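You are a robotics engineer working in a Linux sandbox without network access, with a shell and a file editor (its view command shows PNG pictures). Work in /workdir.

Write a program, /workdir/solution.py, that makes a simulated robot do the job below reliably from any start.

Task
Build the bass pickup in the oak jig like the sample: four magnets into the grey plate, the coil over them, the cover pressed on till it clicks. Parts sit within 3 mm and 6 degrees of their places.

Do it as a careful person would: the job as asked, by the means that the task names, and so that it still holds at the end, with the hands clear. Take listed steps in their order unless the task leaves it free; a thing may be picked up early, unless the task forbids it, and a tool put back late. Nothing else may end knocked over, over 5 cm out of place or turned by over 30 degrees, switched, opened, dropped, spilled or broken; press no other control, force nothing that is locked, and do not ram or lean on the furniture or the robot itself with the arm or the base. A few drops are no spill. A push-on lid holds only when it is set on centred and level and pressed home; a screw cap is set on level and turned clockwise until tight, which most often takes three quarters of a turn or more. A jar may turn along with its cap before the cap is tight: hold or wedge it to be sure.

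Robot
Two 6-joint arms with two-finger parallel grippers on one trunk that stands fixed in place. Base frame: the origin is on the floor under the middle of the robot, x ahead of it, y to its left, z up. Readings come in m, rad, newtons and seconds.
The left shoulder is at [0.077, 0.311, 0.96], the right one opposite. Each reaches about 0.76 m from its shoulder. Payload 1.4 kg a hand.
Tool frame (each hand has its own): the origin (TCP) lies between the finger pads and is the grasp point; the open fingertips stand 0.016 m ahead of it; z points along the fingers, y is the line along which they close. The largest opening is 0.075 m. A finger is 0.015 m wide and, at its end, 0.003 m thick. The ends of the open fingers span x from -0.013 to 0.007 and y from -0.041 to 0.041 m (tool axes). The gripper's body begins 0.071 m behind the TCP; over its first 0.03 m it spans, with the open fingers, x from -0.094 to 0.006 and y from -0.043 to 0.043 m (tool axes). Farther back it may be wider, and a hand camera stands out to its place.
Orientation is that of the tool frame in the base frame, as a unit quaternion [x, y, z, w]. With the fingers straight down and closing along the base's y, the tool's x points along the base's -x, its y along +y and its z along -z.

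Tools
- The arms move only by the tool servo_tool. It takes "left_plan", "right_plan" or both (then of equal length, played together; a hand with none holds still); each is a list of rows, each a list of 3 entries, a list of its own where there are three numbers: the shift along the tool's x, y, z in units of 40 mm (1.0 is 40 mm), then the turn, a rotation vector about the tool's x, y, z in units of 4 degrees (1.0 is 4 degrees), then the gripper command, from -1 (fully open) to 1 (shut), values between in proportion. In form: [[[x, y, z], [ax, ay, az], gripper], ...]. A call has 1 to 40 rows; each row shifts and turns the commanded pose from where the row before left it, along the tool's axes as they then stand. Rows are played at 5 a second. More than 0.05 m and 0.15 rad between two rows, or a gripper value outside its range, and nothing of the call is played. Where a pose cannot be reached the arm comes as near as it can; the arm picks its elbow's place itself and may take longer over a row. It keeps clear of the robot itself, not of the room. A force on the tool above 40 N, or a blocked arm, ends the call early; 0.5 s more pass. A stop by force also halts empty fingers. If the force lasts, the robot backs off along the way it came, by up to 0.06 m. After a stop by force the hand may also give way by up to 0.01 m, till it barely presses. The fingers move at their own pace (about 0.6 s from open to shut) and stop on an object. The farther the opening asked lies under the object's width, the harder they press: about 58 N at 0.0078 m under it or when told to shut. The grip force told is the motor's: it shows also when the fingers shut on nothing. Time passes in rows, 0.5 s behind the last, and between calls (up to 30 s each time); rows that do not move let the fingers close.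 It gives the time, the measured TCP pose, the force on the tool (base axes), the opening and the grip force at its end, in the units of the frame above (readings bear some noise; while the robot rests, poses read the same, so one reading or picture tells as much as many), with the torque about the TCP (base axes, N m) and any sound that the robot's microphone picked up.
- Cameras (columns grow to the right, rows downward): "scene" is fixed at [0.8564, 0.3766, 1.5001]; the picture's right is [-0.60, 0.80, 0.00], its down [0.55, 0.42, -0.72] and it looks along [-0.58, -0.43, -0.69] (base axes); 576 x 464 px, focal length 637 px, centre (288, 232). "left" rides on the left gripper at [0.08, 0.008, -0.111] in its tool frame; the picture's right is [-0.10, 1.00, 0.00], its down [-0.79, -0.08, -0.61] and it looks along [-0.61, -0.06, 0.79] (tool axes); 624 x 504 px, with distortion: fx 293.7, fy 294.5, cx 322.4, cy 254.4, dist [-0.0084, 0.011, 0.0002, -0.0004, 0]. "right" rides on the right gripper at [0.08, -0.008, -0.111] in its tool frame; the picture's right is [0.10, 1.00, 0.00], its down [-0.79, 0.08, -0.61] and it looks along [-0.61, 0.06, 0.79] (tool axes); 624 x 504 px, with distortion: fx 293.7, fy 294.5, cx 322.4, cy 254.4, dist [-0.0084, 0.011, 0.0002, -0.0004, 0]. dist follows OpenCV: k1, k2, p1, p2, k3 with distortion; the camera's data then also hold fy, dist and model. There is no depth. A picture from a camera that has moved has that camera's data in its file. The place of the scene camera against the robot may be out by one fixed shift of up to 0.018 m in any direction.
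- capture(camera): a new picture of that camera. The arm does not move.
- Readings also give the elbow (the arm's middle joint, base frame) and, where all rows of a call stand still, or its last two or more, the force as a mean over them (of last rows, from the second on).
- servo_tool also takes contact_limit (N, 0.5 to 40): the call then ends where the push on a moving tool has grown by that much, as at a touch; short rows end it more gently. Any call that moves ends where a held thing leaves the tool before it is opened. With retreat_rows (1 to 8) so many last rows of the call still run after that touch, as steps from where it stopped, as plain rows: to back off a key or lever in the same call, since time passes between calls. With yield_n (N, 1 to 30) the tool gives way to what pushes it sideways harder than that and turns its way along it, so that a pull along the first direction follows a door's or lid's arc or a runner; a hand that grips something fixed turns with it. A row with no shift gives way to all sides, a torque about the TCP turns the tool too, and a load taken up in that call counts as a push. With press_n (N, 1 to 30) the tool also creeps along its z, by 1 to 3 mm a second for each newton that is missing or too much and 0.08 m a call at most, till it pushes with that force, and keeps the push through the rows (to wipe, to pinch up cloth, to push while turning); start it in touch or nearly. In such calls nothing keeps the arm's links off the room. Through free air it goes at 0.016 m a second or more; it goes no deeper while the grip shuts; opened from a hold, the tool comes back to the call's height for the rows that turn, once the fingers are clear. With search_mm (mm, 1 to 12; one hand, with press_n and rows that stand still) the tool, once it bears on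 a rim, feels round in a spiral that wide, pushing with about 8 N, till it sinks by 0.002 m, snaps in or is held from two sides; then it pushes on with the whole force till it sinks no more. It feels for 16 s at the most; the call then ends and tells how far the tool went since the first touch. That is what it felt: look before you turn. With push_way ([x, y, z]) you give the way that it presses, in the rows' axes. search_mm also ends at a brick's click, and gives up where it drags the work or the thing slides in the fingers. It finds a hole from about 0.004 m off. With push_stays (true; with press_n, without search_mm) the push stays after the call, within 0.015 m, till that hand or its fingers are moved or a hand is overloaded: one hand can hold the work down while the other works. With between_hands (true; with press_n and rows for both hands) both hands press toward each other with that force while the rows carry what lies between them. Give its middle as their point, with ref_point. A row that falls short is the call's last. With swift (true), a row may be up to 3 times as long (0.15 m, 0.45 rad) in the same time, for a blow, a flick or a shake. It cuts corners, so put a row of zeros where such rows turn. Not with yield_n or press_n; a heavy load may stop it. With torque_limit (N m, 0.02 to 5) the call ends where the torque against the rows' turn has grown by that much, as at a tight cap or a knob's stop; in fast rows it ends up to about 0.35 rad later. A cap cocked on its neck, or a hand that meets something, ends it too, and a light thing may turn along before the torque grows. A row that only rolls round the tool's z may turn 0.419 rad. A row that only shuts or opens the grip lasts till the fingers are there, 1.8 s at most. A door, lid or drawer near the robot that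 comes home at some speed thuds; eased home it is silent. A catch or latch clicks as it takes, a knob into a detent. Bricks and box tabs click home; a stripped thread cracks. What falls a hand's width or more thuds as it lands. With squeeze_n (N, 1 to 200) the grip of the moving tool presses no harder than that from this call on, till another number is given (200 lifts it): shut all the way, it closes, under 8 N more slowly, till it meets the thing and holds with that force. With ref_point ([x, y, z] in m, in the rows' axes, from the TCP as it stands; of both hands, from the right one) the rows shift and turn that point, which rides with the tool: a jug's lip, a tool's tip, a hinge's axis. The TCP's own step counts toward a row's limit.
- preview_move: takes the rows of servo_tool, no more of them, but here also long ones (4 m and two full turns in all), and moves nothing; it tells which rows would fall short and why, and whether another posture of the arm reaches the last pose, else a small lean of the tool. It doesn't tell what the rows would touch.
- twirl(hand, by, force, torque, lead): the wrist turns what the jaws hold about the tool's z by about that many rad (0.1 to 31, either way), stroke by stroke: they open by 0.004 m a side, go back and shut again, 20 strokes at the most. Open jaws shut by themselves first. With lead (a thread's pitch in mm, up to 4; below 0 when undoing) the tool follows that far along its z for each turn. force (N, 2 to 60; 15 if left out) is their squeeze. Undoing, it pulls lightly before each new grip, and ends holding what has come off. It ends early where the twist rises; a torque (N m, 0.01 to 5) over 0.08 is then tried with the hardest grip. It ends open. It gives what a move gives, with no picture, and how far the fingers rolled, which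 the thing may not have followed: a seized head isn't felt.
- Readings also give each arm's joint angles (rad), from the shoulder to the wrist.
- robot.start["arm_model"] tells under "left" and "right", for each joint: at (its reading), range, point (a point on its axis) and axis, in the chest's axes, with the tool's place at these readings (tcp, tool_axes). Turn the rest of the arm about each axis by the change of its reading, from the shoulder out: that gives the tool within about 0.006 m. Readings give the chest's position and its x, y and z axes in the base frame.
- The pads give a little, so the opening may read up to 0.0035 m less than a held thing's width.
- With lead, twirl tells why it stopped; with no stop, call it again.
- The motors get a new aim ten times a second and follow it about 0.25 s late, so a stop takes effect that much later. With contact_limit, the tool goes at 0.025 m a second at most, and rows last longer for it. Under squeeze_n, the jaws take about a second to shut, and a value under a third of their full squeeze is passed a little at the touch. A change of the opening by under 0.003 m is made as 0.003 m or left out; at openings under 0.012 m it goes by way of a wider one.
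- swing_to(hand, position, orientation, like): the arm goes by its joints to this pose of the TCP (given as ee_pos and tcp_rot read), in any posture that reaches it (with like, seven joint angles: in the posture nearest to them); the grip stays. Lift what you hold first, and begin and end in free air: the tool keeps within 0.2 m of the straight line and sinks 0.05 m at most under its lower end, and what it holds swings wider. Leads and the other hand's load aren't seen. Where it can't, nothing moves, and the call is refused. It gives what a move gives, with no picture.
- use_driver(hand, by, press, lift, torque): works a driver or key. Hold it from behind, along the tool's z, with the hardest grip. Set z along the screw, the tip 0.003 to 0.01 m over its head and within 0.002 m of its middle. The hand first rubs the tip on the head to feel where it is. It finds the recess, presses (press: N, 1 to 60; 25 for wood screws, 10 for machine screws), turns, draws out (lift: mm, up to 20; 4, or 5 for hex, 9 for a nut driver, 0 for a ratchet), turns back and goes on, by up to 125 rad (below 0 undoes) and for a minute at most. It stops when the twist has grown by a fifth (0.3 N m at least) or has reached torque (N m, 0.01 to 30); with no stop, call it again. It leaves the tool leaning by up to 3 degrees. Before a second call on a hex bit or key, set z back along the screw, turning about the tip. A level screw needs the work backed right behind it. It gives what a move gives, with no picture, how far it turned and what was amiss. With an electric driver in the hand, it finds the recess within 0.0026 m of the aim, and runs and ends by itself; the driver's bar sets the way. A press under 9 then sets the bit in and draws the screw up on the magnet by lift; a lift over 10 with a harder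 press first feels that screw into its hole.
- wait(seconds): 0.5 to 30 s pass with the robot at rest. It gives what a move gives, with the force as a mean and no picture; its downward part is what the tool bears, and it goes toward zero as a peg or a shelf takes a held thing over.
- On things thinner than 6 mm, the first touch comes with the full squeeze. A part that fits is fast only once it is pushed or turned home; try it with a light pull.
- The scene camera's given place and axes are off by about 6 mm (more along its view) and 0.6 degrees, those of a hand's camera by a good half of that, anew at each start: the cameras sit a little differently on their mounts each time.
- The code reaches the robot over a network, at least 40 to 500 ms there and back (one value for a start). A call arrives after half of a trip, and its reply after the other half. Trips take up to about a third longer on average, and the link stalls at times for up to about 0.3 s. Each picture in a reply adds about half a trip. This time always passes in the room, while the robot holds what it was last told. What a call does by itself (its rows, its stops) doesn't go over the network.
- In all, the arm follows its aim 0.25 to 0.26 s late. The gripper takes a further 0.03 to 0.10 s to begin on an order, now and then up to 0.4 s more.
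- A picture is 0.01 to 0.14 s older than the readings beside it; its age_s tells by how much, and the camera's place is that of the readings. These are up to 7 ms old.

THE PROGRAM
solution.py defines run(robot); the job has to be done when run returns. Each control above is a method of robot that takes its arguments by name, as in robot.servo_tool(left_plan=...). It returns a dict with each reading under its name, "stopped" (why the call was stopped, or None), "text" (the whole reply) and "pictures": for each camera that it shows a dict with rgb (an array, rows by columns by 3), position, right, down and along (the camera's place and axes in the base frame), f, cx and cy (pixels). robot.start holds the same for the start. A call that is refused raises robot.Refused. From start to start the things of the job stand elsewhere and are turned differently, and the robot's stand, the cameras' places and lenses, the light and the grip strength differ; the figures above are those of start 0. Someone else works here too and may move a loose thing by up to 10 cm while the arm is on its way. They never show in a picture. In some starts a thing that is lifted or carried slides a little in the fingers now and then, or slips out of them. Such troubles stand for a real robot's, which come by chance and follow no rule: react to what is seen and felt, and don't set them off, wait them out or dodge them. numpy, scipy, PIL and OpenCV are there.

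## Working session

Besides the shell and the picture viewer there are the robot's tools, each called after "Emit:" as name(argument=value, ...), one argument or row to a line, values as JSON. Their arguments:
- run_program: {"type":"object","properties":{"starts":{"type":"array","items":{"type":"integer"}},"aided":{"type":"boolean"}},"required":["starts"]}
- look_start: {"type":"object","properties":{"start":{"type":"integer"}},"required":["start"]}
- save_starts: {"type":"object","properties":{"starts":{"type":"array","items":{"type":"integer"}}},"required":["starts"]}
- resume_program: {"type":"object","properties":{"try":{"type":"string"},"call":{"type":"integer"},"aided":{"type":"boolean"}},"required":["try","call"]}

Start 0 reads:
time: 0.0
left_ee_pos: [0.2598, 0.4667, 1.0245]
left_tcp_rot: [-0.004, 1.0, 0.011, -0.001]
left_force: [-0.6, -0.1, 0.2]
left_ft_torque: [0.0, 0.0, -0.03]
left_opening: 0.075
left_gripper_force: 0.0
left_joint angles: [-0.59, 0.091, 0.0, 1.553, 1.487, 1.59, -0.583]
left_elbow: [0.0971, 0.324, 1.2229]
right_ee_pos: [0.2973, -0.1512, 1.0281]
right_tcp_rot: [0.0, 1.0, 0.007, 0.002]
right_force: [0.3, -0.4, 0.3]
right_ft_torque: [0.01, 0.01, 0.0]
right_opening: 0.075
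right_gripper_force: 0.1
right_joint angles: [0.482, 0.185, 0.0, 1.429, 1.517, 1.56, 0.48]
right_elbow: [0.1209, -0.2678, 1.2191]
chest position: [-0.0002, -0.0, 0.9602]
chest axes: [[1.0, -0.0002, 0.0], [0.0002, 1.0, 0.0], [0.0, 0.0, 1.0]]
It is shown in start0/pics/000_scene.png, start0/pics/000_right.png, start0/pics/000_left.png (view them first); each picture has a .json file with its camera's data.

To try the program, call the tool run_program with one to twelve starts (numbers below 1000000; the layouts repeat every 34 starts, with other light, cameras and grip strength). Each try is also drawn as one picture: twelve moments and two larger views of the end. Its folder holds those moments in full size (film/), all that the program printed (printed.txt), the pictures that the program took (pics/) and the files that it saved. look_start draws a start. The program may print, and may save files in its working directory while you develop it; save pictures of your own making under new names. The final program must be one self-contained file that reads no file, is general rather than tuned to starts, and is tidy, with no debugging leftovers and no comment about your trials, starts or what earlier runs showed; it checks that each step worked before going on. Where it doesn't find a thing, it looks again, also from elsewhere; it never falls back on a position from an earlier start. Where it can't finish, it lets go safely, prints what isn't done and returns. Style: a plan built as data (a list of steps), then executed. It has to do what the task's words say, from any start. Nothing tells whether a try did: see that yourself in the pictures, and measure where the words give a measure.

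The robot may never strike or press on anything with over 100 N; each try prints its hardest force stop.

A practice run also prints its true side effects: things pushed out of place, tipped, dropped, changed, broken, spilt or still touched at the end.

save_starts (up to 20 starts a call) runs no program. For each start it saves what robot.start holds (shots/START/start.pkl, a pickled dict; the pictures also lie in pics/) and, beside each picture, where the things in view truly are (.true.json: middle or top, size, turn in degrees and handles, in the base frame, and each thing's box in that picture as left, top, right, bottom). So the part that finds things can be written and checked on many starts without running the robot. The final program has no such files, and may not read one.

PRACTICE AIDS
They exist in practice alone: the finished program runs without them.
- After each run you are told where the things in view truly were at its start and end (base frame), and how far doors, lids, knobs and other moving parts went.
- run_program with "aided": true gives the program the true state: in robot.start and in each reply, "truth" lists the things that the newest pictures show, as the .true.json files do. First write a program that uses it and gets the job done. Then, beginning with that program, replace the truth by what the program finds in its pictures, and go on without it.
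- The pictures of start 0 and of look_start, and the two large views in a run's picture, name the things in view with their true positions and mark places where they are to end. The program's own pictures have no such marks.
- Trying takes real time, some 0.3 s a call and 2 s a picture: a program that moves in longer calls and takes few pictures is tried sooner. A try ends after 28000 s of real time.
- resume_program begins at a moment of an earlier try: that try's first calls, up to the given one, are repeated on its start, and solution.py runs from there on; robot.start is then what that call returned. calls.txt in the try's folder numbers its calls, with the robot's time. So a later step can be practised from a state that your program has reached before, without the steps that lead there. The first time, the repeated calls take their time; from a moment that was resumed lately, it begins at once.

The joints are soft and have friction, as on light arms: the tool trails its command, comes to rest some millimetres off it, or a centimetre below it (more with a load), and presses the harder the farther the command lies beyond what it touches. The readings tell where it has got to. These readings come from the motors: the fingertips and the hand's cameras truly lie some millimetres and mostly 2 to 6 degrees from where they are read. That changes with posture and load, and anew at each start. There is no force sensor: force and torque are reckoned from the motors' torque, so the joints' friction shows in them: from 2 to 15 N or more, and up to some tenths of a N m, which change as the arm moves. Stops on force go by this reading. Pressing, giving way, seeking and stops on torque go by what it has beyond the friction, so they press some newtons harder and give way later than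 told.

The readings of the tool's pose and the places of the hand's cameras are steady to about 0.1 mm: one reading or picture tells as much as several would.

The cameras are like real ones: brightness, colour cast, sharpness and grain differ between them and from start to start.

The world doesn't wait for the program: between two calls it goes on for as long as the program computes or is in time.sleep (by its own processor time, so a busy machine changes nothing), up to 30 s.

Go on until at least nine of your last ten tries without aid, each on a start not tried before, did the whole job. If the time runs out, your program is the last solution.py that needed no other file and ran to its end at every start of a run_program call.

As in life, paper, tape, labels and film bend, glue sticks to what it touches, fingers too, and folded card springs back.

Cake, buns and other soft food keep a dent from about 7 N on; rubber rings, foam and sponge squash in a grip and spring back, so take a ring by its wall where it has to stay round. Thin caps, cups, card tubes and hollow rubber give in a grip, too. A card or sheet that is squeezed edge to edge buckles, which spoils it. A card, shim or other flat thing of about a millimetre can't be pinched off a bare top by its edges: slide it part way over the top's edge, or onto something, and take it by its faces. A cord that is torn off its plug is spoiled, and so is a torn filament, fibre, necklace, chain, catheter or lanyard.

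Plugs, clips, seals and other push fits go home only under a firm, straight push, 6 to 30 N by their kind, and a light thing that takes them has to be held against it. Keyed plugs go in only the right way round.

```bash
cd /workdir; ls -laR . | head -50; nproc; free -g; python3 -c "import cv2, numpy, scipy; print(cv2.__version__, numpy.__version__, scipy.__version__)"
```

```text
.:
total 16
drwxr-xr-x  4 agent agent 4096 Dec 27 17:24 .
drwxr-xr-x 22 root  root  4096 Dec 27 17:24 ..
drwxr-xr-x  2 agent agent 4096 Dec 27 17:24 pics
drwxr-xr-x  3 agent agent 4096 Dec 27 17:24 start0

./pics:
total 8
drwxr-xr-x 2 agent agent 4096 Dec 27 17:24 .
drwxr-xr-x 4 agent agent 4096 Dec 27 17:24 ..

./start0:
total 12
drwxr-xr-x 3 agent agent 4096 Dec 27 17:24 .
drwxr-xr-x 4 agent agent 4096 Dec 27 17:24 ..
drwxr-xr-x 2 agent agent 4096 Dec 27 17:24 pics

./start0/pics:
total 1276
drwxr-xr-x 2 agent agent   4096 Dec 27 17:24 .
drwxr-xr-x 3 agent agent   4096 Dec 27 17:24 ..
-rw-r--r-- 1 agent agent    276 Jan  1  1970 000_left.json
-rw-r--r-- 1 agent agent 390819 Jan  1  1970 000_left.png
-rw-r--r-- 1 agent agent    275 Jan  1  1970 000_right.json
-rw-r--r-- 1 agent agent 468089 Jan  1  1970 000_right.png
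-rw-r--r-- 1 agent agent    198 Jan  1  1970 000_scene.json
-rw-r--r-- 1 agent agent 421492 Jan  1  1970 000_scene.png
2
               total        used        free      shared  buff/cache   available
Mem:               3           0           3           0           0           3
Swap:              0           0           0
4.12.0 2.3.5 1.16.1
```

View /workdir/start0/pics/000_scene.png

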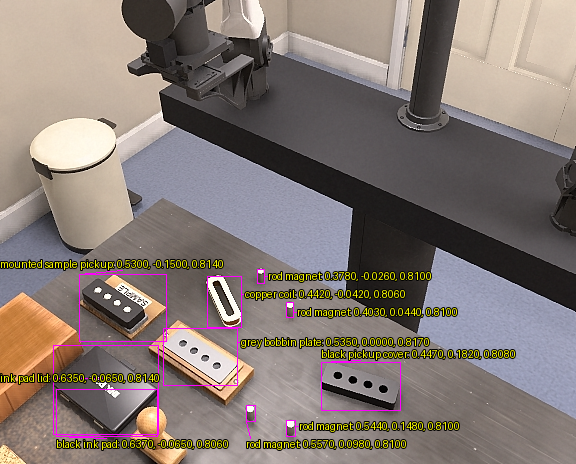

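View /workdir/start0/pics/000_right.png

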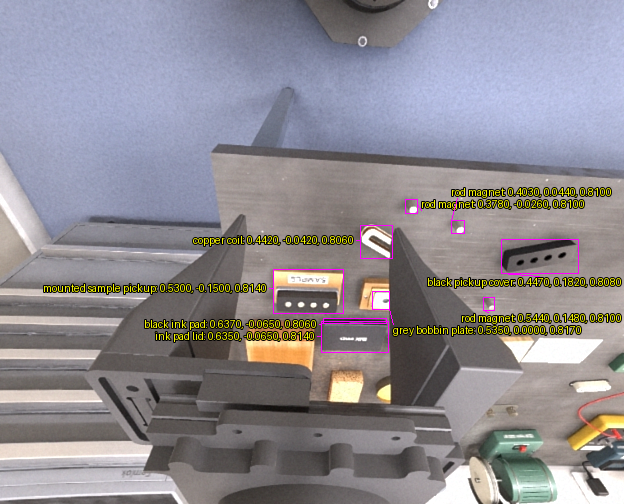

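View /workdir/start0/pics/000_left.png

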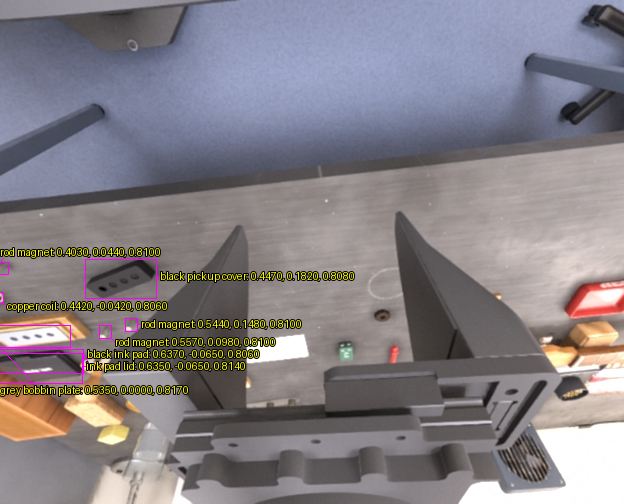

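Emit:
save_starts(
  starts=[0,1,2,3,4,5,6,7,8,9,10,11,12,13,14,15,16,17,18,19],
)

```text
shots/0: start.pkl, pics/000_scene.true.json, pics/000_right.true.json, pics/000_left.true.json
shots/1: start.pkl, pics/000_scene.true.json, pics/000_right.true.json, pics/000_left.true.json
shots/2: start.pkl, pics/000_scene.true.json, pics/000_right.true.json, pics/000_left.true.json
shots/3: start.pkl, pics/000_scene.true.json, pics/000_right.true.json, pics/000_left.true.json
shots/4: start.pkl, pics/000_scene.true.json, pics/000_right.true.json, pics/000_left.true.json
shots/5: start.pkl, pics/000_scene.true.json, pics/000_right.true.json, pics/000_left.true.json
shots/6: start.pkl, pics/000_scene.true.json, pics/000_right.true.json, pics/000_left.true.json
shots/7: start.pkl, pics/000_scene.true.json, pics/000_right.true.json, pics/000_left.true.json
shots/8: start.pkl, pics/000_scene.true.json, pics/000_right.true.json, pics/000_left.true.json
shots/9: start.pkl, pics/000_scene.true.json, pics/000_right.true.json, pics/000_left.true.json
shots/10: start.pkl, pics/000_scene.true.json, pics/000_right.true.json, pics/000_left.true.json
shots/11: start.pkl, pics/000_scene.true.json, pics/000_right.true.json, pics/000_left.true.json
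shots/12: start.pkl, pics/000_scene.true.json, pics/000_right.true.json, pics/000_left.true.json
shots/13: start.pkl, pics/000_scene.true.json, pics/000_right.true.json, pics/000_left.true.json
shots/14: start.pkl, pics/000_scene.true.json, pics/000_right.true.json, pics/000_left.true.json
shots/15: start.pkl, pics/000_scene.true.json, pics/000_right.true.json, pics/000_left.true.json
shots/16: start.pkl, pics/000_scene.true.json, pics/000_right.true.json, pics/000_left.true.json
shots/17: start.pkl, pics/000_scene.true.json, pics/000_right.true.json, pics/000_left.true.json
shots/18: start.pkl, pics/000_scene.true.json, pics/000_right.true.json, pics/000_left.true.json
shots/19: start.pkl, pics/000_scene.true.json, pics/000_right.true.json, pics/000_left.true.json
```

```bash
cd /workdir; cat start0/pics/*.json; ls -R . | head -60
```

```text
{"position": [0.1799, 0.4715, 1.1364], "right": [0.0887, 0.9959, 0.0204], "down": [0.7887, -0.0826, 0.6093], "along": [0.6085, -0.038, -0.7927], "f": 293.7, "cx": 322.4, "cy": 254.4, "fy": 294.5, "dist": [-0.0084, 0.011, 0.0002, -0.0004, 0], "model": "radial", "age_s": 0.016}{"position": [0.2156, -0.1594, 1.139], "right": [-0.1002, 0.9949, 0.012], "down": [0.7841, 0.0715, 0.6164], "along": [0.6125, 0.0712, -0.7873], "f": 293.7, "cx": 322.4, "cy": 254.4, "fy": 294.5, "dist": [-0.0084, 0.011, 0.0002, -0.0004, 0], "model": "radial", "age_s": 0.022}{"position": [0.8564, 0.3766, 1.5001], "right": [-0.6006, 0.7995, 0.0], "down": [0.5539, 0.4161, -0.7212], "along": [-0.5766, -0.4332, -0.6927], "f": 637.4, "cx": 288.0, "cy": 232.0, "age_s": 0.047}.:
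pics
shots
start0

./pics:

./shots:
0
1
10
11
12
13
14
15
16
17
18
19
2
3
4
5
6
7
8
9

./shots/0:
pics
start.pkl

./shots/0/pics:
000_left.json
000_left.png
000_left.true.json
000_right.json
000_right.png
000_right.true.json
000_scene.json
000_scene.png
000_scene.true.json

./shots/1:
pics
start.pkl

./shots/1/pics:
000_left.json
000_left.png
000_left.true.json
000_right.json
000_right.png
000_right.true.json
000_scene.json
000_scene.png
000_scene.true.json

./shots/10:
```

```bash
cd /workdir; python3 -m json.tool shots/0/pics/000_scene.true.json | tr -d ' \n' | sed 's/},{/},\n{/g'; echo; python3 - <<'E'
import pickle,numpy as np
s=pickle.load(open('shots/0/start.pkl','rb'))
def show(d,ind=0):
    for k,v in d.items():
        if isinstance(v,dict): print(' '*ind,k); show(v,ind+2)
        elif isinstance(v,np.ndarray) and v.size>20: print(' '*ind,k,v.shape,v.dtype)
        else: print(' '*ind,k,repr(v))
show(s)
E
```

```text
{"time_s":0.0,"things":[{"name":"coppercoil","centre":[0.442,-0.042,0.806],"size":[0.085,0.025,0.012],"yaw":60.0,"tilt":0,"foot_top_z":[0.8,0.812],"box":[207,276,241,327]},
{"name":"rodmagnet","centre":[0.544,0.148,0.81],"size":[0.01,0.01,0.021],"yaw":-148.0,"tilt":0,"foot_top_z":[0.8,0.821],"box":[286,420,295,436]},
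{"name":"rodmagnet","centre":[0.378,-0.026,0.81],"size":[0.01,0.01,0.021],"yaw":38.0,"tilt":0,"foot_top_z":[0.8,0.821],"box":[257,269,264,283]},
{"name":"rodmagnet","centre":[0.403,0.044,0.81],"size":[0.01,0.01,0.021],"yaw":-91.0,"tilt":0,"foot_top_z":[0.8,0.821],"box":[286,302,293,317]},
{"name":"rodmagnet","centre":[0.557,0.098,0.81],"size":[0.01,0.01,0.021],"yaw":-76.0,"tilt":0,"foot_top_z":[0.8,0.821],"box":[246,405,255,421]},
{"name":"blackpickupcover","centre":[0.447,0.182,0.808],"size":[0.092,0.031,0.016],"yaw":-73.0,"tilt":0,"foot_top_z":[0.8,0.815],"box":[321,362,400,410]},
{"name":"mountedsamplepickup","centre":[0.53,-0.15,0.814],"size":[0.104,0.066,0.029],"yaw":-90.0,"tilt":0,"foot_top_z":[0.8,0.829],"box":[79,274,166,341]},
{"name":"greybobbinplate","centre":[0.535,0.0,0.817],"size":[0.096,0.034,0.007],"yaw":-90.0,"tilt":0,"foot_top_z":[0.814,0.821],"box":[163,328,237,385]},
{"name":"inkpadlid","centre":[0.635,-0.065,0.814],"handles":[[0.595,-0.065,0.814]],"moves":"turns","axis":[0.0,1.0,0.0],"pivot":[0.672,-0.065,0.809],"now":-0.0,"shut_open":[0.0,115.0],"box":[53,345,158,434]},
{"name":"blackinkpad","centre":[0.637,-0.065,0.806],"size":[0.108,0.074,0.012],"yaw":-90.0,"tilt":0,"foot_top_z":[0.8,0.812],"box":[56,389,157,436]}]}
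 stopped None
 text 'time: 0.0\nleft_ee_pos: [0.2598, 0.4667, 1.0245]\nleft_tcp_rot: [-0.004, 1.0, 0.011, -0.001]\nleft_force: [-0.6, -0.1, 0.2]\nleft_ft_torque: [0.0, 0.0, -0.03]\nleft_opening: 0.075\nleft_gripper_force: 0.0\nleft_joint angles: [-0.59, 0.091, 0.0, 1.553, 1.487, 1.59, -0.583]\nleft_elbow: [0.0971, 0.324, 1.2229]\nright_ee_pos: [0.2973, -0.1512, 1.0281]\nright_tcp_rot: [0.0, 1.0, 0.007, 0.002]\nright_force: [0.3, -0.4, 0.3]\nright_ft_torque: [0.01, 0.01, 0.0]\nright_opening: 0.075\nright_gripper_force: 0.1\nright_joint angles: [0.482, 0.185, 0.0, 1.429, 1.517, 1.56, 0.48]\nright_elbow: [0.1209, -0.2678, 1.2191]\nchest position: [-0.0002, -0.0, 0.9602]\nchest axes: [[1.0, -0.0002, 0.0], [0.0002, 1.0, 0.0], [0.0, 0.0, 1.0]]'
 time 0.0
 left_ee_pos [0.2598, 0.4667, 1.0245]
 left_tcp_rot [-0.004, 1.0, 0.011, -0.001]
 left_force [-0.6, -0.1, 0.2]
 left_ft_torque [0.0, 0.0, -0.03]
 left_opening 0.075
 left_gripper_force 0.0
 left_joint angles [-0.59, 0.091, 0.0, 1.553, 1.487, 1.59, -0.583]
 left_elbow [0.0971, 0.324, 1.2229]
 right_ee_pos [0.2973, -0.1512, 1.0281]
 right_tcp_rot [0.0, 1.0, 0.007, 0.002]
 right_force [0.3, -0.4, 0.3]
 right_ft_torque [0.01, 0.01, 0.0]
 right_opening 0.075
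 right_gripper_force 0.1
 right_joint angles [0.482, 0.185, 0.0, 1.429, 1.517, 1.56, 0.48]
 right_elbow [0.1209, -0.2678, 1.2191]
 chest position [-0.0002, -0.0, 0.9602]
 chest axes [[1.0, -0.0002, 0.0], [0.0002, 1.0, 0.0], [0.0, 0.0, 1.0]]
 pictures
   scene
     position array([0.8564, 0.3766, 1.5001])
     right array([-0.6006,  0.7995,  0.    ])
     down array([ 0.5539,  0.4161, -0.7212])
     along array([-0.5766, -0.4332, -0.6927])
     f 637.4
     cx 288.0
     cy 232.0
     age_s 0.047
     rgb (464, 576, 3) uint8
   right
     position array([ 0.2156, -0.1594,  1.139 ])
     right array([-0.1002,  0.9949,  0.012 ])
     down array([0.7841, 0.0715, 0.6164])
     along array([ 0.6125,  0.0712, -0.7873])
     f 293.7
     cx 322.4
     cy 254.4
     fy 294.5
     dist array([-0.0084,  0.011 ,  0.0002, -0.0004,  0.    ])
     model 'radial'
     age_s 0.022
     rgb (504, 624, 3) uint8
   left
     position array([0.1799, 0.4715, 1.1364])
     right array([0.0887, 0.9959, 0.0204])
     down array([ 0.7887, -0.0826,  0.6093])
     along array([ 0.6085, -0.038 , -0.7927])
     f 293.7
     cx 322.4
     cy 254.4
     fy 294.5
     dist array([-0.0084,  0.011 ,  0.0002, -0.0004,  0.    ])
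     model 'radial'
     age_s 0.016
     rgb (504, 624, 3) uint8
 arm_model
   left
     at [-0.59044, 0.09128, 0.0, 1.55264, 1.48702, 1.58999, -0.58329]
     range [[-2.58309, 3.01942], [-1.53589, 2.05949], [0.0, 0.0], [0.03491, 3.05433], [-1.53589, 1.53589], [0.03491, 3.10669], [-2.05949, 2.05949]]
     point [[0.06, 0.3, -0.0409], [0.0766, 0.3111, 0.0], [0.0766, 0.3111, 0.0], [0.0966, 0.3245, 0.2629], [0.3033, 0.463, 0.3048], [0.3367, 0.4854, 0.2313], [0.3038, 0.4642, 0.1955]]
     axis [[0.0, 0.0, -1.0], [-0.5567, 0.8307, 0.0], [0.0, 0.0, 0.0], [-0.5567, 0.8307, 0.0], [-0.5567, 0.8307, 0.0], [0.8307, 0.5567, 0.0106], [0.0018, -0.0218, 0.9998]]
     slides [False, False, False, False, False, False, False]
     tcp [0.2596, 0.4668, 0.0646]
     tool_axes [[-1.0, -0.0073, 0.0017], [-0.0073, 0.9997, 0.0218], [-0.0018, 0.0218, -0.9998]]
   right
     at [0.48119, 0.18553, 0.0, 1.43012, 1.51599, 1.56067, 0.48031]
     range [[-2.58309, 3.01942], [-1.53589, 2.05949], [0.0, 0.0], [0.03491, 3.05433], [-1.53589, 1.53589], [0.03491, 3.10669], [-2.05949, 2.05949]]
     point [[0.06, -0.3, -0.0409], [0.0777, -0.2907, 0.0], [0.0777, -0.2907, 0.0], [0.1209, -0.2682, 0.2595], [0.3402, -0.1536, 0.3084], [0.3759, -0.135, 0.2348], [0.341, -0.1528, 0.1991]]
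     axis [[0.0, 0.0, 1.0], [-0.4629, 0.8864, 0.0], [0.0, 0.0, 0.0], [-0.4629, 0.8864, 0.0], [-0.4629, 0.8864, 0.0], [-0.8864, -0.4628, -0.0099], [0.0041, 0.0136, -0.9999]]
     slides [False, False, False, False, False, False, False]
     tcp [0.2976, -0.1511, 0.068]
     tool_axes [[-1.0, -0.0009, -0.0041], [-0.001, 0.9999, 0.0136], [0.0041, 0.0136, -0.9999]]
```

Emit:
save_starts(
  starts=[20,21,22,23,24,25,26,27,28,29,30,31,32,33],
)

```text
shots/20: start.pkl, pics/000_scene.true.json, pics/000_right.true.json, pics/000_left.true.json
shots/21: start.pkl, pics/000_scene.true.json, pics/000_right.true.json, pics/000_left.true.json
shots/22: start.pkl, pics/000_scene.true.json, pics/000_right.true.json, pics/000_left.true.json
shots/23: start.pkl, pics/000_scene.true.json, pics/000_right.true.json, pics/000_left.true.json
shots/24: start.pkl, pics/000_scene.true.json, pics/000_right.true.json, pics/000_left.true.json
shots/25: start.pkl, pics/000_scene.true.json, pics/000_right.true.json, pics/000_left.true.json
shots/26: start.pkl, pics/000_scene.true.json, pics/000_right.true.json, pics/000_left.true.json
shots/27: start.pkl, pics/000_scene.true.json, pics/000_right.true.json, pics/000_left.true.json
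shots/28: start.pkl, pics/000_scene.true.json, pics/000_right.true.json, pics/000_left.true.json
shots/29: start.pkl, pics/000_scene.true.json, pics/000_right.true.json, pics/000_left.true.json
shots/30: start.pkl, pics/000_scene.true.json, pics/000_right.true.json, pics/000_left.true.json
shots/31: start.pkl, pics/000_scene.true.json, pics/000_right.true.json, pics/000_left.true.json
shots/32: start.pkl, pics/000_scene.true.json, pics/000_right.true.json, pics/000_left.true.json
shots/33: start.pkl, pics/000_scene.true.json, pics/000_right.true.json, pics/000_left.true.json
```

```bash
cd /workdir; mkdir -p view; python3 - <<'E'
import pickle,numpy as np,json,cv2
for k in range(3):
    ims=[]
    for i in range(k*12,min(34,k*12+12)):
        s=pickle.load(open(f'shots/{i}/start.pkl','rb'))
        im=s['pictures']['scene']['rgb'][:,:,::-1].copy()
        im=cv2.resize(im,(480,386),interpolation=cv2.INTER_AREA)
        cv2.putText(im,str(i),(5,25),0,0.9,(0,0,255),2)
        ims.append(im)
    while len(ims)<12: ims.append(ims[0]*0)
    cv2.imwrite(f'view/m{k}.png',np.vstack([np.hstack(ims[j*4:j*4+4]) for j in range(3)]))
for i in range(34):
    s=pickle.load(open(f'shots/{i}/start.pkl','rb'))
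    T={}
    for c in ['scene','left','right']:
        for t in json.load(open(f'shots/{i}/pics/000_{c}.true.json'))['things']:
            T.setdefault((t['name'],tuple(t['centre'])),(t,[]))[1].append(c[0])
    print('==',i,s['left_ee_pos'],s['right_ee_pos'],s['chest position'],s['pictures']['scene']['position'],s['pictures']['scene']['rgb'].shape,s['pictures']['scene']['f'],s['pictures']['left']['rgb'].shape,s['pictures']['left']['f'])
    if i<8:
      for (n,c),(t,cs) in sorted(T.items()):
        print('   ',n,c,t.get('size'),t.get('yaw'),t.get('foot_top_z'),''.join(cs))
E
```

```text
== 0 [0.2598, 0.4667, 1.0245] [0.2973, -0.1512, 1.0281] [-0.0002, -0.0, 0.9602] [0.8564 0.3766 1.5001] (464, 576, 3) 637.4 (504, 624, 3) 293.7
    black ink pad (0.637, -0.065, 0.806) [0.108, 0.074, 0.012] -90.0 [0.8, 0.812] slr
    black pickup cover (0.447, 0.182, 0.808) [0.092, 0.031, 0.016] -73.0 [0.8, 0.815] slr
    copper coil (0.442, -0.042, 0.806) [0.085, 0.025, 0.012] 60.0 [0.8, 0.812] slr
    grey bobbin plate (0.535, 0.0, 0.817) [0.096, 0.034, 0.007] -90.0 [0.814, 0.821] slr
    ink pad lid (0.635, -0.065, 0.814) None None None slr
    mounted sample pickup (0.53, -0.15, 0.814) [0.104, 0.066, 0.029] -90.0 [0.8, 0.829] slr
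    rod magnet (0.378, -0.026, 0.81) [0.01, 0.01, 0.021] 38.0 [0.8, 0.821] slr
    rod magnet (0.403, 0.044, 0.81) [0.01, 0.01, 0.021] -91.0 [0.8, 0.821] slr
    rod magnet (0.544, 0.148, 0.81) [0.01, 0.01, 0.021] -148.0 [0.8, 0.821] slr
    rod magnet (0.557, 0.098, 0.81) [0.01, 0.01, 0.021] -76.0 [0.8, 0.821] slr
== 1 [0.3002, 0.3008, 1.0273] [0.3174, -0.2352, 1.0274] [-0.0001, 0.0001, 0.9599] [0.7521 0.1617 1.6015] (464, 576, 3) 637.4 (504, 624, 3) 293.7
    black ink pad (0.587, -0.215, 0.806) [0.108, 0.074, 0.012] -90.0 [0.8, 0.812] slr
    black pickup cover (0.373, -0.086, 0.808) [0.092, 0.031, 0.016] 102.0 [0.8, 0.815] slr
    copper coil (0.396, -0.198, 0.806) [0.085, 0.025, 0.012] -103.0 [0.8, 0.812] slr
    grey bobbin plate (0.485, -0.15, 0.817) [0.096, 0.034, 0.007] -90.0 [0.814, 0.821] slr
    ink pad lid (0.585, -0.215, 0.814) None None None slr
    mahogany offcut (0.68, -0.34, 0.822) [0.11, 0.24, 0.044] -90.0 [0.8, 0.844] slr
    mounted sample pickup (0.48, -0.3, 0.814) [0.104, 0.066, 0.029] -90.0 [0.8, 0.829] slr
    rod magnet (0.306, -0.097, 0.81) [0.01, 0.01, 0.021] -66.0 [0.8, 0.821] slr
    rod magnet (0.428, -0.118, 0.81) [0.01, 0.01, 0.021] 161.0 [0.8, 0.821] slr
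    rod magnet (0.433, 0.078, 0.81) [0.01, 0.01, 0.021] -58.0 [0.8, 0.821] slr
    rod magnet (0.474, 0.018, 0.81) [0.01, 0.01, 0.021] -48.0 [0.8, 0.821] slr
    rubber stamp (0.6, -0.11, 0.839) [0.062, 0.032, 0.078] -90.0 [0.8, 0.878] slr
    white index card (0.63, 0.21, 0.8) [0.127, 0.076, 0.0] -90.0 [0.8, 0.8] slr
== 2 [0.2732, 0.1886, 1.027] [0.2772, -0.4443, 1.0239] [-0.0, -0.0001, 0.9601] [ 0.6271 -0.7511  1.4534] (464, 576, 3) 637.4 (504, 624, 3) 293.7
    black pickup cover (0.413, 0.147, 0.808) [0.092, 0.031, 0.016] 40.0 [0.8, 0.815] slr
    copper coil (0.556, 0.178, 0.806) [0.085, 0.025, 0.012] 14.0 [0.8, 0.812] slr
    grey bobbin plate (0.535, 0.0, 0.817) [0.096, 0.034, 0.007] -90.0 [0.814, 0.821] slr
    mounted sample pickup (0.53, -0.15, 0.814) [0.104, 0.066, 0.029] -90.0 [0.8, 0.829] slr
    rod magnet (0.396, -0.105, 0.81) [0.01, 0.01, 0.021] 89.0 [0.8, 0.821] slr
    rod magnet (0.419, -0.047, 0.81) [0.01, 0.01, 0.021] -42.0 [0.8, 0.821] slr
    rod magnet (0.422, 0.052, 0.81) [0.01, 0.01, 0.021] 74.0 [0.8, 0.821] slr
    rod magnet (0.484, 0.166, 0.81) [0.01, 0.01, 0.021] -90.0 [0.8, 0.821] slr
== 3 [0.2919, 0.1562, 1.0277] [0.2898, -0.1634, 1.027] [-0.0, 0.0001, 0.9598] [ 0.9426 -0.2942  1.4063] (464, 576, 3) 606.0 (504, 624, 3) 293.7
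    black ink pad (0.637, -0.115, 0.806) [0.108, 0.074, 0.012] -90.0 [0.8, 0.812] slr
    black pickup cover (0.442, -0.045, 0.808) [0.092, 0.031, 0.016] -172.0 [0.8, 0.815] slr
    copper coil (0.566, 0.171, 0.806) [0.085, 0.025, 0.012] 83.0 [0.8, 0.812] slr
    grey bobbin plate (0.535, -0.05, 0.817) [0.096, 0.034, 0.007] -90.0 [0.814, 0.821] slr
    ink pad lid (0.635, -0.115, 0.814) None None None slr
    mounted sample pickup (0.53, -0.2, 0.814) [0.104, 0.066, 0.029] -90.0 [0.8, 0.829] slr
    rod magnet (0.372, 0.097, 0.81) [0.01, 0.01, 0.021] 40.0 [0.8, 0.821] slr
    rod magnet (0.409, -0.002, 0.81) [0.01, 0.01, 0.021] 165.0 [0.8, 0.821] slr
    rod magnet (0.419, 0.13, 0.81) [0.01, 0.01, 0.021] -180.0 [0.8, 0.821] slr
    rod magnet (0.443, -0.241, 0.81) [0.01, 0.01, 0.021] -58.0 [0.8, 0.821] slr
    rubber stamp (0.65, -0.01, 0.839) [0.062, 0.032, 0.078] -90.0 [0.8, 0.878] slr
== 4 [0.2615, 0.0746, 1.0272] [0.2801, -0.1815, 1.0277] [-0.0001, -0.0001, 0.96] [ 0.8743 -0.1219  1.3945] (464, 576, 3) 616.1 (504, 624, 3) 293.7
    black ink pad (0.537, -0.115, 0.806) [0.108, 0.074, 0.012] -90.0 [0.8, 0.812] slr
    black pickup cover (0.342, -0.019, 0.808) [0.092, 0.031, 0.016] 86.0 [0.8, 0.815] slr
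    copper coil (0.458, 0.086, 0.806) [0.085, 0.025, 0.012] 154.0 [0.8, 0.812] slr
    grey bobbin plate (0.435, -0.05, 0.817) [0.096, 0.034, 0.007] -90.0 [0.814, 0.821] slr
    ink pad lid (0.535, -0.115, 0.814) None None None slr
    mahogany offcut (0.63, -0.24, 0.822) [0.11, 0.24, 0.044] -90.0 [0.8, 0.844] slr
    maple finish sample (0.62, 0.17, 0.806) [0.12, 0.16, 0.012] -86.0 [0.8, 0.812] slr
    mounted sample pickup (0.43, -0.2, 0.814) [0.104, 0.066, 0.029] -90.0 [0.8, 0.829] slr
    rod magnet (0.313, 0.065, 0.81) [0.01, 0.01, 0.021] -119.0 [0.8, 0.821] slr
    rod magnet (0.363, -0.123, 0.81) [0.01, 0.01, 0.021] 26.0 [0.8, 0.821] slr
    rod magnet (0.373, -0.177, 0.81) [0.01, 0.01, 0.021] 71.0 [0.8, 0.821] slr
    rod magnet (0.496, -0.029, 0.81) [0.01, 0.01, 0.021] -16.0 [0.8, 0.821] slr
    rubber stamp (0.55, -0.01, 0.839) [0.062, 0.032, 0.078] -90.0 [0.8, 0.878] slr
== 5 [0.306, 0.3028, 1.0264] [0.2726, -0.1911, 1.0275] [0.0001, 0.0001, 0.9599] [ 0.8803 -0.3517  1.3554] (464, 576, 3) 629.2 (504, 624, 3) 293.7
    black ink pad (0.637, -0.215, 0.806) [0.108, 0.074, 0.012] -90.0 [0.8, 0.812] slr
    black pickup cover (0.521, -0.045, 0.808) [0.092, 0.031, 0.016] -163.0 [0.8, 0.815] slr
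    copper coil (0.404, -0.144, 0.806) [0.085, 0.025, 0.012] 63.0 [0.8, 0.812] slr
    grey bobbin plate (0.535, -0.15, 0.817) [0.096, 0.034, 0.007] -90.0 [0.814, 0.821] slr
    ink pad lid (0.635, -0.215, 0.814) None None None slr
    mounted sample pickup (0.53, -0.3, 0.814) [0.104, 0.066, 0.029] -90.0 [0.8, 0.829] slr
    rod magnet (0.372, -0.03, 0.81) [0.01, 0.01, 0.021] 150.0 [0.8, 0.821] slr
    rod magnet (0.421, -0.066, 0.81) [0.01, 0.01, 0.021] 115.0 [0.8, 0.821] slr
    rod magnet (0.466, -0.205, 0.81) [0.01, 0.01, 0.021] -117.0 [0.8, 0.821] slr
    rod magnet (0.581, 0.008, 0.81) [0.01, 0.01, 0.021] 66.0 [0.8, 0.821] slr
    rubber stamp (0.65, -0.11, 0.839) [0.062, 0.032, 0.078] -90.0 [0.8, 0.878] slr
    white index card (0.68, 0.21, 0.8) [0.127, 0.076, 0.0] -90.0 [0.8, 0.8] slr
== 6 [0.2533, 0.4721, 1.0271] [0.2593, -0.0815, 1.0278] [0.0001, 0.0, 0.9601] [0.4494 0.6755 1.5912] (464, 576, 3) 631.2 (504, 624, 3) 293.7
    black ink pad (0.637, -0.015, 0.806) [0.108, 0.074, 0.012] -90.0 [0.8, 0.812] slr
    black pickup cover (0.442, 0.256, 0.808) [0.092, 0.031, 0.016] -123.0 [0.8, 0.815] slr
    copper coil (0.436, 0.044, 0.806) [0.085, 0.025, 0.012] -115.0 [0.8, 0.812] slr
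    grey bobbin plate (0.535, 0.05, 0.817) [0.096, 0.034, 0.007] -90.0 [0.814, 0.821] slr
    ink pad lid (0.635, -0.015, 0.814) None None None slr
    mounted sample pickup (0.53, -0.1, 0.814) [0.104, 0.066, 0.029] -90.0 [0.8, 0.829] slr
    rod magnet (0.423, -0.065, 0.81) [0.01, 0.01, 0.021] -14.0 [0.8, 0.821] slr
    rod magnet (0.435, -0.131, 0.81) [0.01, 0.01, 0.021] 8.0 [0.8, 0.821] slr
    rod magnet (0.459, 0.137, 0.81) [0.01, 0.01, 0.021] -77.0 [0.8, 0.821] slr
    rod magnet (0.503, 0.139, 0.81) [0.01, 0.01, 0.021] -90.0 [0.8, 0.821] slr
== 7 [0.3067, 0.3008, 1.0274] [0.2488, -0.1106, 1.0283] [0.0, -0.0, 0.9599] [0.8889 0.1992 1.4455] (464, 576, 3) 594.5 (504, 624, 3) 293.7
    black ink pad (0.637, -0.115, 0.806) [0.108, 0.074, 0.012] -90.0 [0.8, 0.812] slr
    black pickup cover (0.498, 0.144, 0.808) [0.092, 0.031, 0.016] 174.0 [0.8, 0.815] slr
    copper coil (0.383, -0.114, 0.806) [0.085, 0.025, 0.012] -2.0 [0.8, 0.812] slr
    grey bobbin plate (0.535, -0.05, 0.817) [0.096, 0.034, 0.007] -90.0 [0.814, 0.821] slr
    ink pad lid (0.635, -0.115, 0.814) None None None slr
    mounted sample pickup (0.53, -0.2, 0.814) [0.104, 0.066, 0.029] -90.0 [0.8, 0.829] slr
    rod magnet (0.365, 0.028, 0.81) [0.01, 0.01, 0.021] 86.0 [0.8, 0.821] slr
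    rod magnet (0.398, -0.072, 0.81) [0.01, 0.01, 0.021] 60.0 [0.8, 0.821] slr
    rod magnet (0.436, -0.072, 0.81) [0.01, 0.01, 0.021] -112.0 [0.8, 0.821] slr
    rod magnet (0.478, -0.05, 0.81) [0.01, 0.01, 0.021] 157.0 [0.8, 0.821] slr
    white index card (0.68, 0.31, 0.8) [0.127, 0.076, 0.0] -90.0 [0.8, 0.8] slr
== 8 [0.2938, 0.1607, 1.0278] [0.3978, -0.3015, 0.8846] [0.0001, -0.0001, 0.9599] [0.9908 0.0652 1.3903] (464, 576, 3) 637.4 (504, 624, 3) 293.7
== 9 [0.2647, 0.1981, 1.0291] [0.3997, -0.2997, 0.8849] [-0.0003, -0.0001, 0.96] [ 1.0574 -0.1607  1.3755] (464, 576, 3) 637.4 (504, 624, 3) 293.7
== 10 [0.2917, 0.1694, 1.0273] [0.2781, -0.4419, 1.0246] [-0.0, 0.0, 0.9599] [ 0.8783 -0.4036  1.5785] (464, 576, 3) 637.4 (504, 624, 3) 293.7
== 11 [0.3084, 0.3002, 1.031] [0.3008, -0.1565, 1.0317] [0.0, 0.0001, 0.9599] [0.8604 0.2117 1.4716] (464, 576, 3) 633.5 (504, 624, 3) 293.7
== 12 [0.2864, 0.432, 1.0245] [0.2861, -0.1712, 1.0282] [-0.0001, 0.0003, 0.9602] [ 0.9934 -0.2485  1.3772] (464, 576, 3) 637.4 (504, 624, 3) 293.7
== 13 [0.3063, 0.3011, 1.0271] [0.2827, -0.1751, 1.0275] [-0.0001, 0.0, 0.96] [0.9231 0.2807 1.344 ] (464, 576, 3) 637.4 (504, 624, 3) 293.7
== 14 [0.3012, 0.1449, 1.0277] [0.258, -0.0981, 1.0283] [-0.0, 0.0001, 0.9599] [0.7599 0.0724 1.5184] (464, 576, 3) 637.4 (504, 624, 3) 293.7
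== 15 [0.3128, 0.2451, 1.0277] [0.4019, -0.3039, 0.885] [0.0001, 0.0, 0.9599] [ 0.6152 -0.4638  1.5788] (464, 576, 3) 637.4 (504, 624, 3) 293.7
== 16 [0.3062, 0.2996, 1.0273] [0.3153, -0.237, 1.0276] [-0.0002, 0.0001, 0.9599] [0.8621 0.0642 1.5108] (464, 576, 3) 637.3 (504, 624, 3) 293.7
== 17 [0.2505, 0.1161, 1.0266] [0.253, -0.1023, 1.0269] [0.0001, 0.0, 0.9603] [ 0.4517 -0.5459  1.4031] (464, 576, 3) 614.7 (504, 624, 3) 293.7
== 18 [0.2553, 0.4694, 1.0253] [0.2688, -0.4547, 1.0251] [0.0001, 0.0, 0.96] [ 1.0857 -0.207   1.5514] (464, 576, 3) 513.3 (504, 624, 3) 293.7
== 19 [0.2562, 0.1024, 1.0276] [0.2527, -0.1044, 1.0272] [0.0001, -0.0002, 0.9599] [0.8188 0.291  1.3742] (464, 576, 3) 602.2 (504, 624, 3) 293.7
== 20 [0.2799, 0.4384, 1.0253] [0.2899, -0.1629, 1.0273] [0.0001, -0.0001, 0.96] [0.5067 0.8016 1.3697] (464, 576, 3) 637.4 (504, 624, 3) 293.7
== 21 [0.3111, 0.2429, 1.0274] [0.4011, -0.3008, 0.8854] [-0.0001, -0.0001, 0.9601] [ 0.7636 -0.4887  1.4953] (464, 576, 3) 637.4 (504, 624, 3) 293.7
== 22 [0.3012, 0.3009, 1.027] [0.3099, -0.245, 1.0276] [0.0, -0.0002, 0.9601] [0.734  0.3105 1.5636] (464, 576, 3) 637.4 (504, 624, 3) 293.7
== 23 [0.3068, 0.3028, 1.0258] [0.2908, -0.1633, 1.0276] [0.0001, -0.0, 0.9599] [0.7952 0.3116 1.5694] (464, 576, 3) 637.4 (504, 624, 3) 293.7
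== 24 [0.2576, 0.0883, 1.0283] [0.2882, -0.1696, 1.0283] [-0.0, -0.0, 0.96] [0.8539 0.1547 1.4739] (464, 576, 3) 637.4 (504, 624, 3) 293.7
== 25 [0.2758, 0.1921, 1.0268] [0.3984, -0.3011, 0.8849] [0.0, 0.0, 0.9601] [0.7726 0.4016 1.4265] (464, 576, 3) 593.3 (504, 624, 3) 293.7
== 26 [0.2823, 0.2759, 1.0269] [0.3985, -0.3041, 0.8847] [-0.0, -0.0, 0.9597] [ 0.6549 -0.4731  1.5824] (464, 576, 3) 637.4 (504, 624, 3) 293.7
== 27 [0.2895, 0.1662, 1.0281] [0.397, -0.3038, 0.8848] [0.0001, 0.0, 0.9602] [ 0.8621 -0.3211  1.5011] (464, 576, 3) 637.4 (504, 624, 3) 293.7
== 28 [0.2565, 0.0902, 1.0281] [0.256, -0.0936, 1.0282] [-0.0, -0.0002, 0.9599] [ 0.9009 -0.0632  1.867 ] (464, 576, 3) 637.4 (504, 624, 3) 293.7
== 29 [0.2477, 0.4772, 1.0246] [0.25, -0.1072, 1.028] [0.0, 0.0, 0.9599] [0.9217 0.1723 1.4621] (464, 576, 3) 637.4 (504, 624, 3) 293.7
== 30 [0.2595, 0.0939, 1.0279] [0.2885, -0.1703, 1.0269] [-0.0, -0.0, 0.96] [0.4011 0.6152 1.37  ] (464, 576, 3) 637.4 (504, 624, 3) 293.7
== 31 [0.3064, 0.3008, 1.0281] [0.2881, -0.1672, 1.0275] [0.0002, -0.0, 0.9599] [0.7703 0.1424 1.5248] (464, 576, 3) 608.0 (504, 624, 3) 293.7
== 32 [0.3052, 0.3006, 1.0273] [0.3001, -0.2556, 1.0275] [0.0002, 0.0001, 0.9598] [ 0.8128 -0.3809  1.4294] (464, 576, 3) 637.4 (504, 624, 3) 293.7
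== 33 [0.3109, 0.3013, 1.0322] [0.3009, -0.1557, 1.0319] [-0.0, -0.0001, 0.96] [ 0.7729 -0.1676  1.4975] (464, 576, 3) 619.2 (504, 624, 3) 293.7
```

View /workdir/view/m0.png

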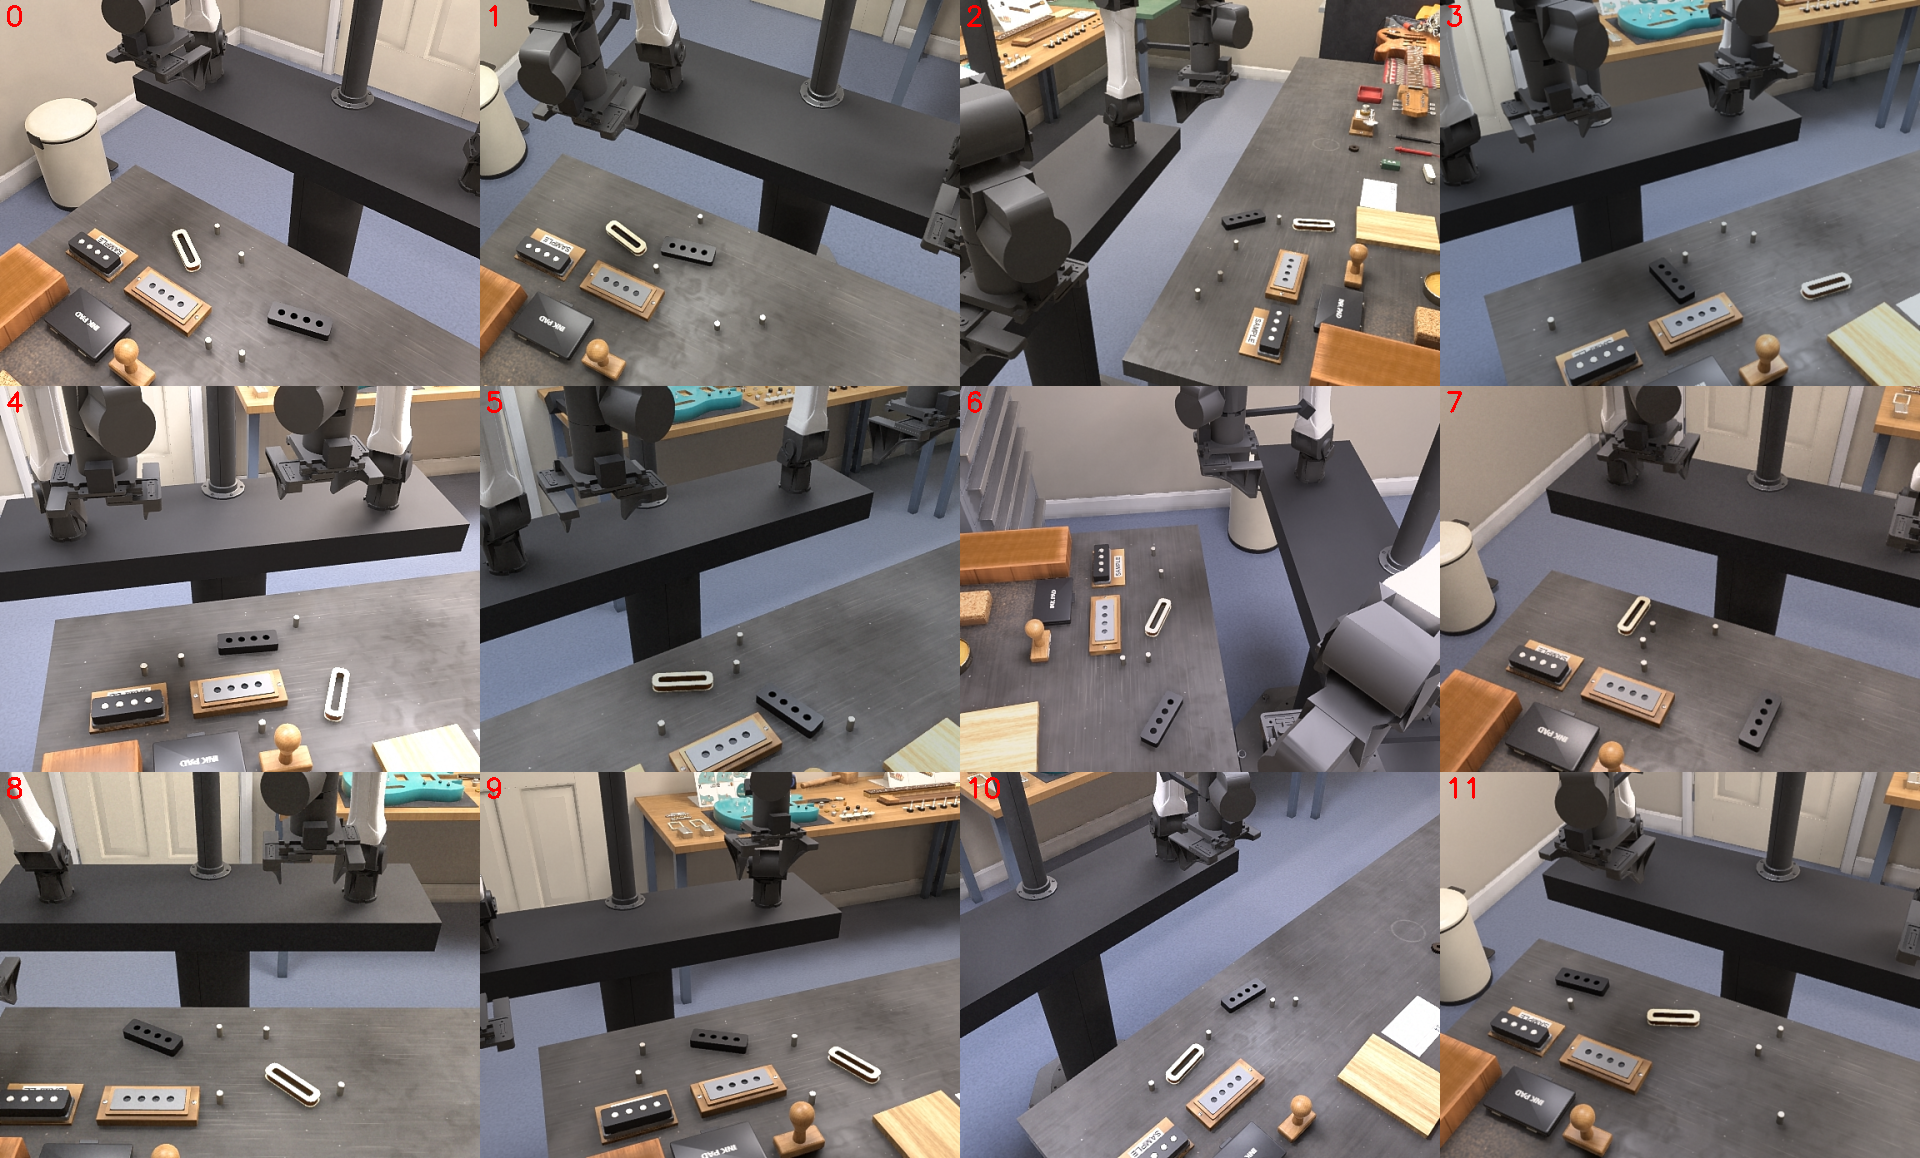

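```bash
cd /workdir; cat > truth.py <<'E'
import pickle,numpy as np,json
def load(i): return pickle.load(open(f'/workdir/shots/{i}/start.pkl','rb'))
def truth(i):
    T={}
    for c in ['scene','left','right']:
        for t in json.load(open(f'/workdir/shots/{i}/pics/000_{c}.true.json'))['things']:
            T.setdefault((t['name'],tuple(t['centre'])),t)
    return list(T.values())
E
python3 - <<'E'
from truth import *
import cv2
tiles=[]
for i in range(34):
    T=truth(i)
    im=np.full((250,320,3),255,np.uint8)
    P=lambda x,y:(int(160-y*400),int(250-(x-0.15)*400))
    for t in T:
        if 'size' not in t: continue
        c=np.array(t['centre'][:2]);a=np.radians(t['yaw']);u=np.array([np.cos(a),np.sin(a)]);v=np.array([-u[1],u[0]])
        pts=[P(*(c+u*sx*t['size'][0]/2+v*sy*t['size'][1]/2)) for sx,sy in[(1,1),(1,-1),(-1,-1),(-1,1)]]
        col={'rod magnet':(0,0,255),'copper coil':(0,140,255),'black pickup cover':(0,0,0),'grey bobbin plate':(255,0,0)}.get(t['name'],(160,160,160))
        cv2.polylines(im,[np.array(pts)],True,col,2)
    for y in(.3,-.3): cv2.drawMarker(im,P(.16,y),(0,150,0))
    cv2.putText(im,str(i),(5,20),0,0.7,(0,0,255),2);cv2.rectangle(im,(0,0),(319,249),(0,0,0))
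    tiles.append(im)
    pl=[t for t in T if 'plate' in t['name']][0]
    c=np.array(pl['centre'])
    print(i,pl['centre'],pl['yaw'],[ (t['name'][:6],tuple(np.round((np.array(t['centre'])-c)[:2]*1000).astype(int).tolist()),t['tilt']) for t in T if t['name'] in('rod magnet','copper coil','black pickup cover')])
while len(tiles)<36: tiles.append(tiles[0]*0)
cv2.imwrite('view/lay.png',np.vstack([np.hstack(tiles[j*6:j*6+6]) for j in range(6)]))
E
```

```text
0 [0.535, 0.0, 0.817] -90.0 [('copper', (-93, -42), 0), ('rod ma', (9, 148), 0), ('rod ma', (-157, -26), 0), ('rod ma', (-132, 44), 0), ('rod ma', (22, 98), 0), ('black ', (-88, 182), 0)]
1 [0.485, -0.15, 0.817] -90.0 [('copper', (-89, -48), 0), ('rod ma', (-11, 168), 0), ('rod ma', (-52, 228), 0), ('rod ma', (-179, 53), 0), ('rod ma', (-57, 32), 0), ('black ', (-112, 64), 0)]
2 [0.535, 0.0, 0.817] -90.0 [('copper', (21, 178), 0), ('rod ma', (-51, 166), 0), ('rod ma', (-113, 52), 0), ('rod ma', (-139, -105), 0), ('rod ma', (-116, -47), 0), ('black ', (-122, 147), 0)]
3 [0.535, -0.05, 0.817] -90.0 [('copper', (31, 221), 0), ('rod ma', (-116, 180), 0), ('rod ma', (-163, 147), 0), ('rod ma', (-126, 48), 0), ('rod ma', (-92, -191), 0), ('black ', (-93, 5), 0)]
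4 [0.435, -0.05, 0.817] -90.0 [('copper', (23, 136), 0), ('rod ma', (-122, 115), 0), ('rod ma', (-62, -127), 0), ('rod ma', (61, 21), 0), ('rod ma', (-72, -73), 0), ('black ', (-93, 31), 0)]
5 [0.535, -0.15, 0.817] -90.0 [('copper', (-131, 6), 0), ('rod ma', (-69, -55), 0), ('rod ma', (-163, 120), 0), ('rod ma', (46, 158), 0), ('rod ma', (-114, 84), 0), ('black ', (-14, 105), 0)]
6 [0.535, 0.05, 0.817] -90.0 [('copper', (-99, -6), 0), ('rod ma', (-32, 89), 0), ('rod ma', (-76, 87), 0), ('rod ma', (-112, -115), 0), ('rod ma', (-100, -181), 0), ('black ', (-93, 206), 0)]
7 [0.535, -0.05, 0.817] -90.0 [('copper', (-152, -64), 0), ('rod ma', (-137, -22), 0), ('rod ma', (-57, 0), 0), ('rod ma', (-99, -22), 0), ('rod ma', (-170, 78), 0), ('black ', (-37, 194), 0)]
8 [0.535, -0.05, 0.817] -90.0 [('copper', (-37, 191), 0), ('rod ma', (-11, 93), 0), ('rod ma', (-138, 87), 0), ('rod ma', (-26, 256), 0), ('rod ma', (-134, 158), 0), ('black ', (-127, -14), 0)]
9 [0.535, 0.05, 0.817] -90.0 [('copper', (8, 187), 0), ('rod ma', (-131, -112), 0), ('rod ma', (-71, -131), 0), ('rod ma', (53, 92), 0), ('rod ma', (-69, 124), 0), ('black ', (-112, 10), 0)]
10 [0.585, -0.05, 0.817] -90.0 [('copper', (-89, -8), 0), ('rod ma', (-94, -80), 0), ('rod ma', (-72, 201), 0), ('rod ma', (-103, 61), 0), ('rod ma', (-43, 234), 0), ('black ', (-125, 178), 0)]
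11 [0.485, -0.1, 0.817] -90.0 [('copper', (-124, 55), 0), ('rod ma', (-19, 267), 0), ('rod ma', (-115, 203), 0), ('rod ma', (-164, 222), 0), ('rod ma', (-79, -113), 0), ('black ', (-133, -125), 0)]
12 [0.535, -0.05, 0.817] -90.0 [('copper', (-120, -149), 0), ('rod ma', (-63, 61), 0), ('rod ma', (-94, -52), 0), ('rod ma', (-73, 7), 0), ('rod ma', (-64, 113), 0), ('black ', (-14, 162), 0)]
13 [0.485, -0.1, 0.817] -90.0 [('copper', (-91, -2), 0), ('rod ma', (-111, 77), 0), ('rod ma', (-45, 101), 0), ('rod ma', (-92, -90), 0), ('rod ma', (10, 87), 0), ('black ', (-101, 172), 0)]
14 [0.485, -0.1, 0.817] -90.0 [('copper', (-19, 169), 0), ('rod ma', (-126, -81), 0), ('rod ma', (-129, 141), 0), ('rod ma', (-149, -51), 0), ('rod ma', (-88, 49), 0), ('black ', (-121, 258), 0)]
15 [0.535, 0.05, 0.817] -90.0 [('copper', (-37, 250), 0), ('rod ma', (-105, 146), 0), ('rod ma', (-96, -106), 0), ('rod ma', (11, 120), 0), ('rod ma', (-45, 85), 0), ('black ', (-71, 13), 0)]
16 [0.485, -0.1, 0.817] -90.0 [('copper', (-64, -26), 0), ('rod ma', (-113, 40), 0), ('rod ma', (-109, -32), 0), ('rod ma', (-89, 214), 0), ('rod ma', (-62, -122), 0), ('black ', (-14, 180), 0)]
17 [0.435, 0.0, 0.817] -90.0 [('copper', (13, 169), 0), ('rod ma', (62, 23), 0), ('rod ma', (-82, -36), 0), ('rod ma', (-80, -4), 0), ('rod ma', (-39, -44), 0), ('black ', (-107, -148), 0)]Traceback (most recent call last):
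  File "<stdin>", line 17, in <module>
IndexError: list index out of range
```

View /workdir/view/lay.png

```text
The path /workdir/view/lay.png does not exist. Please provide a valid path.
```

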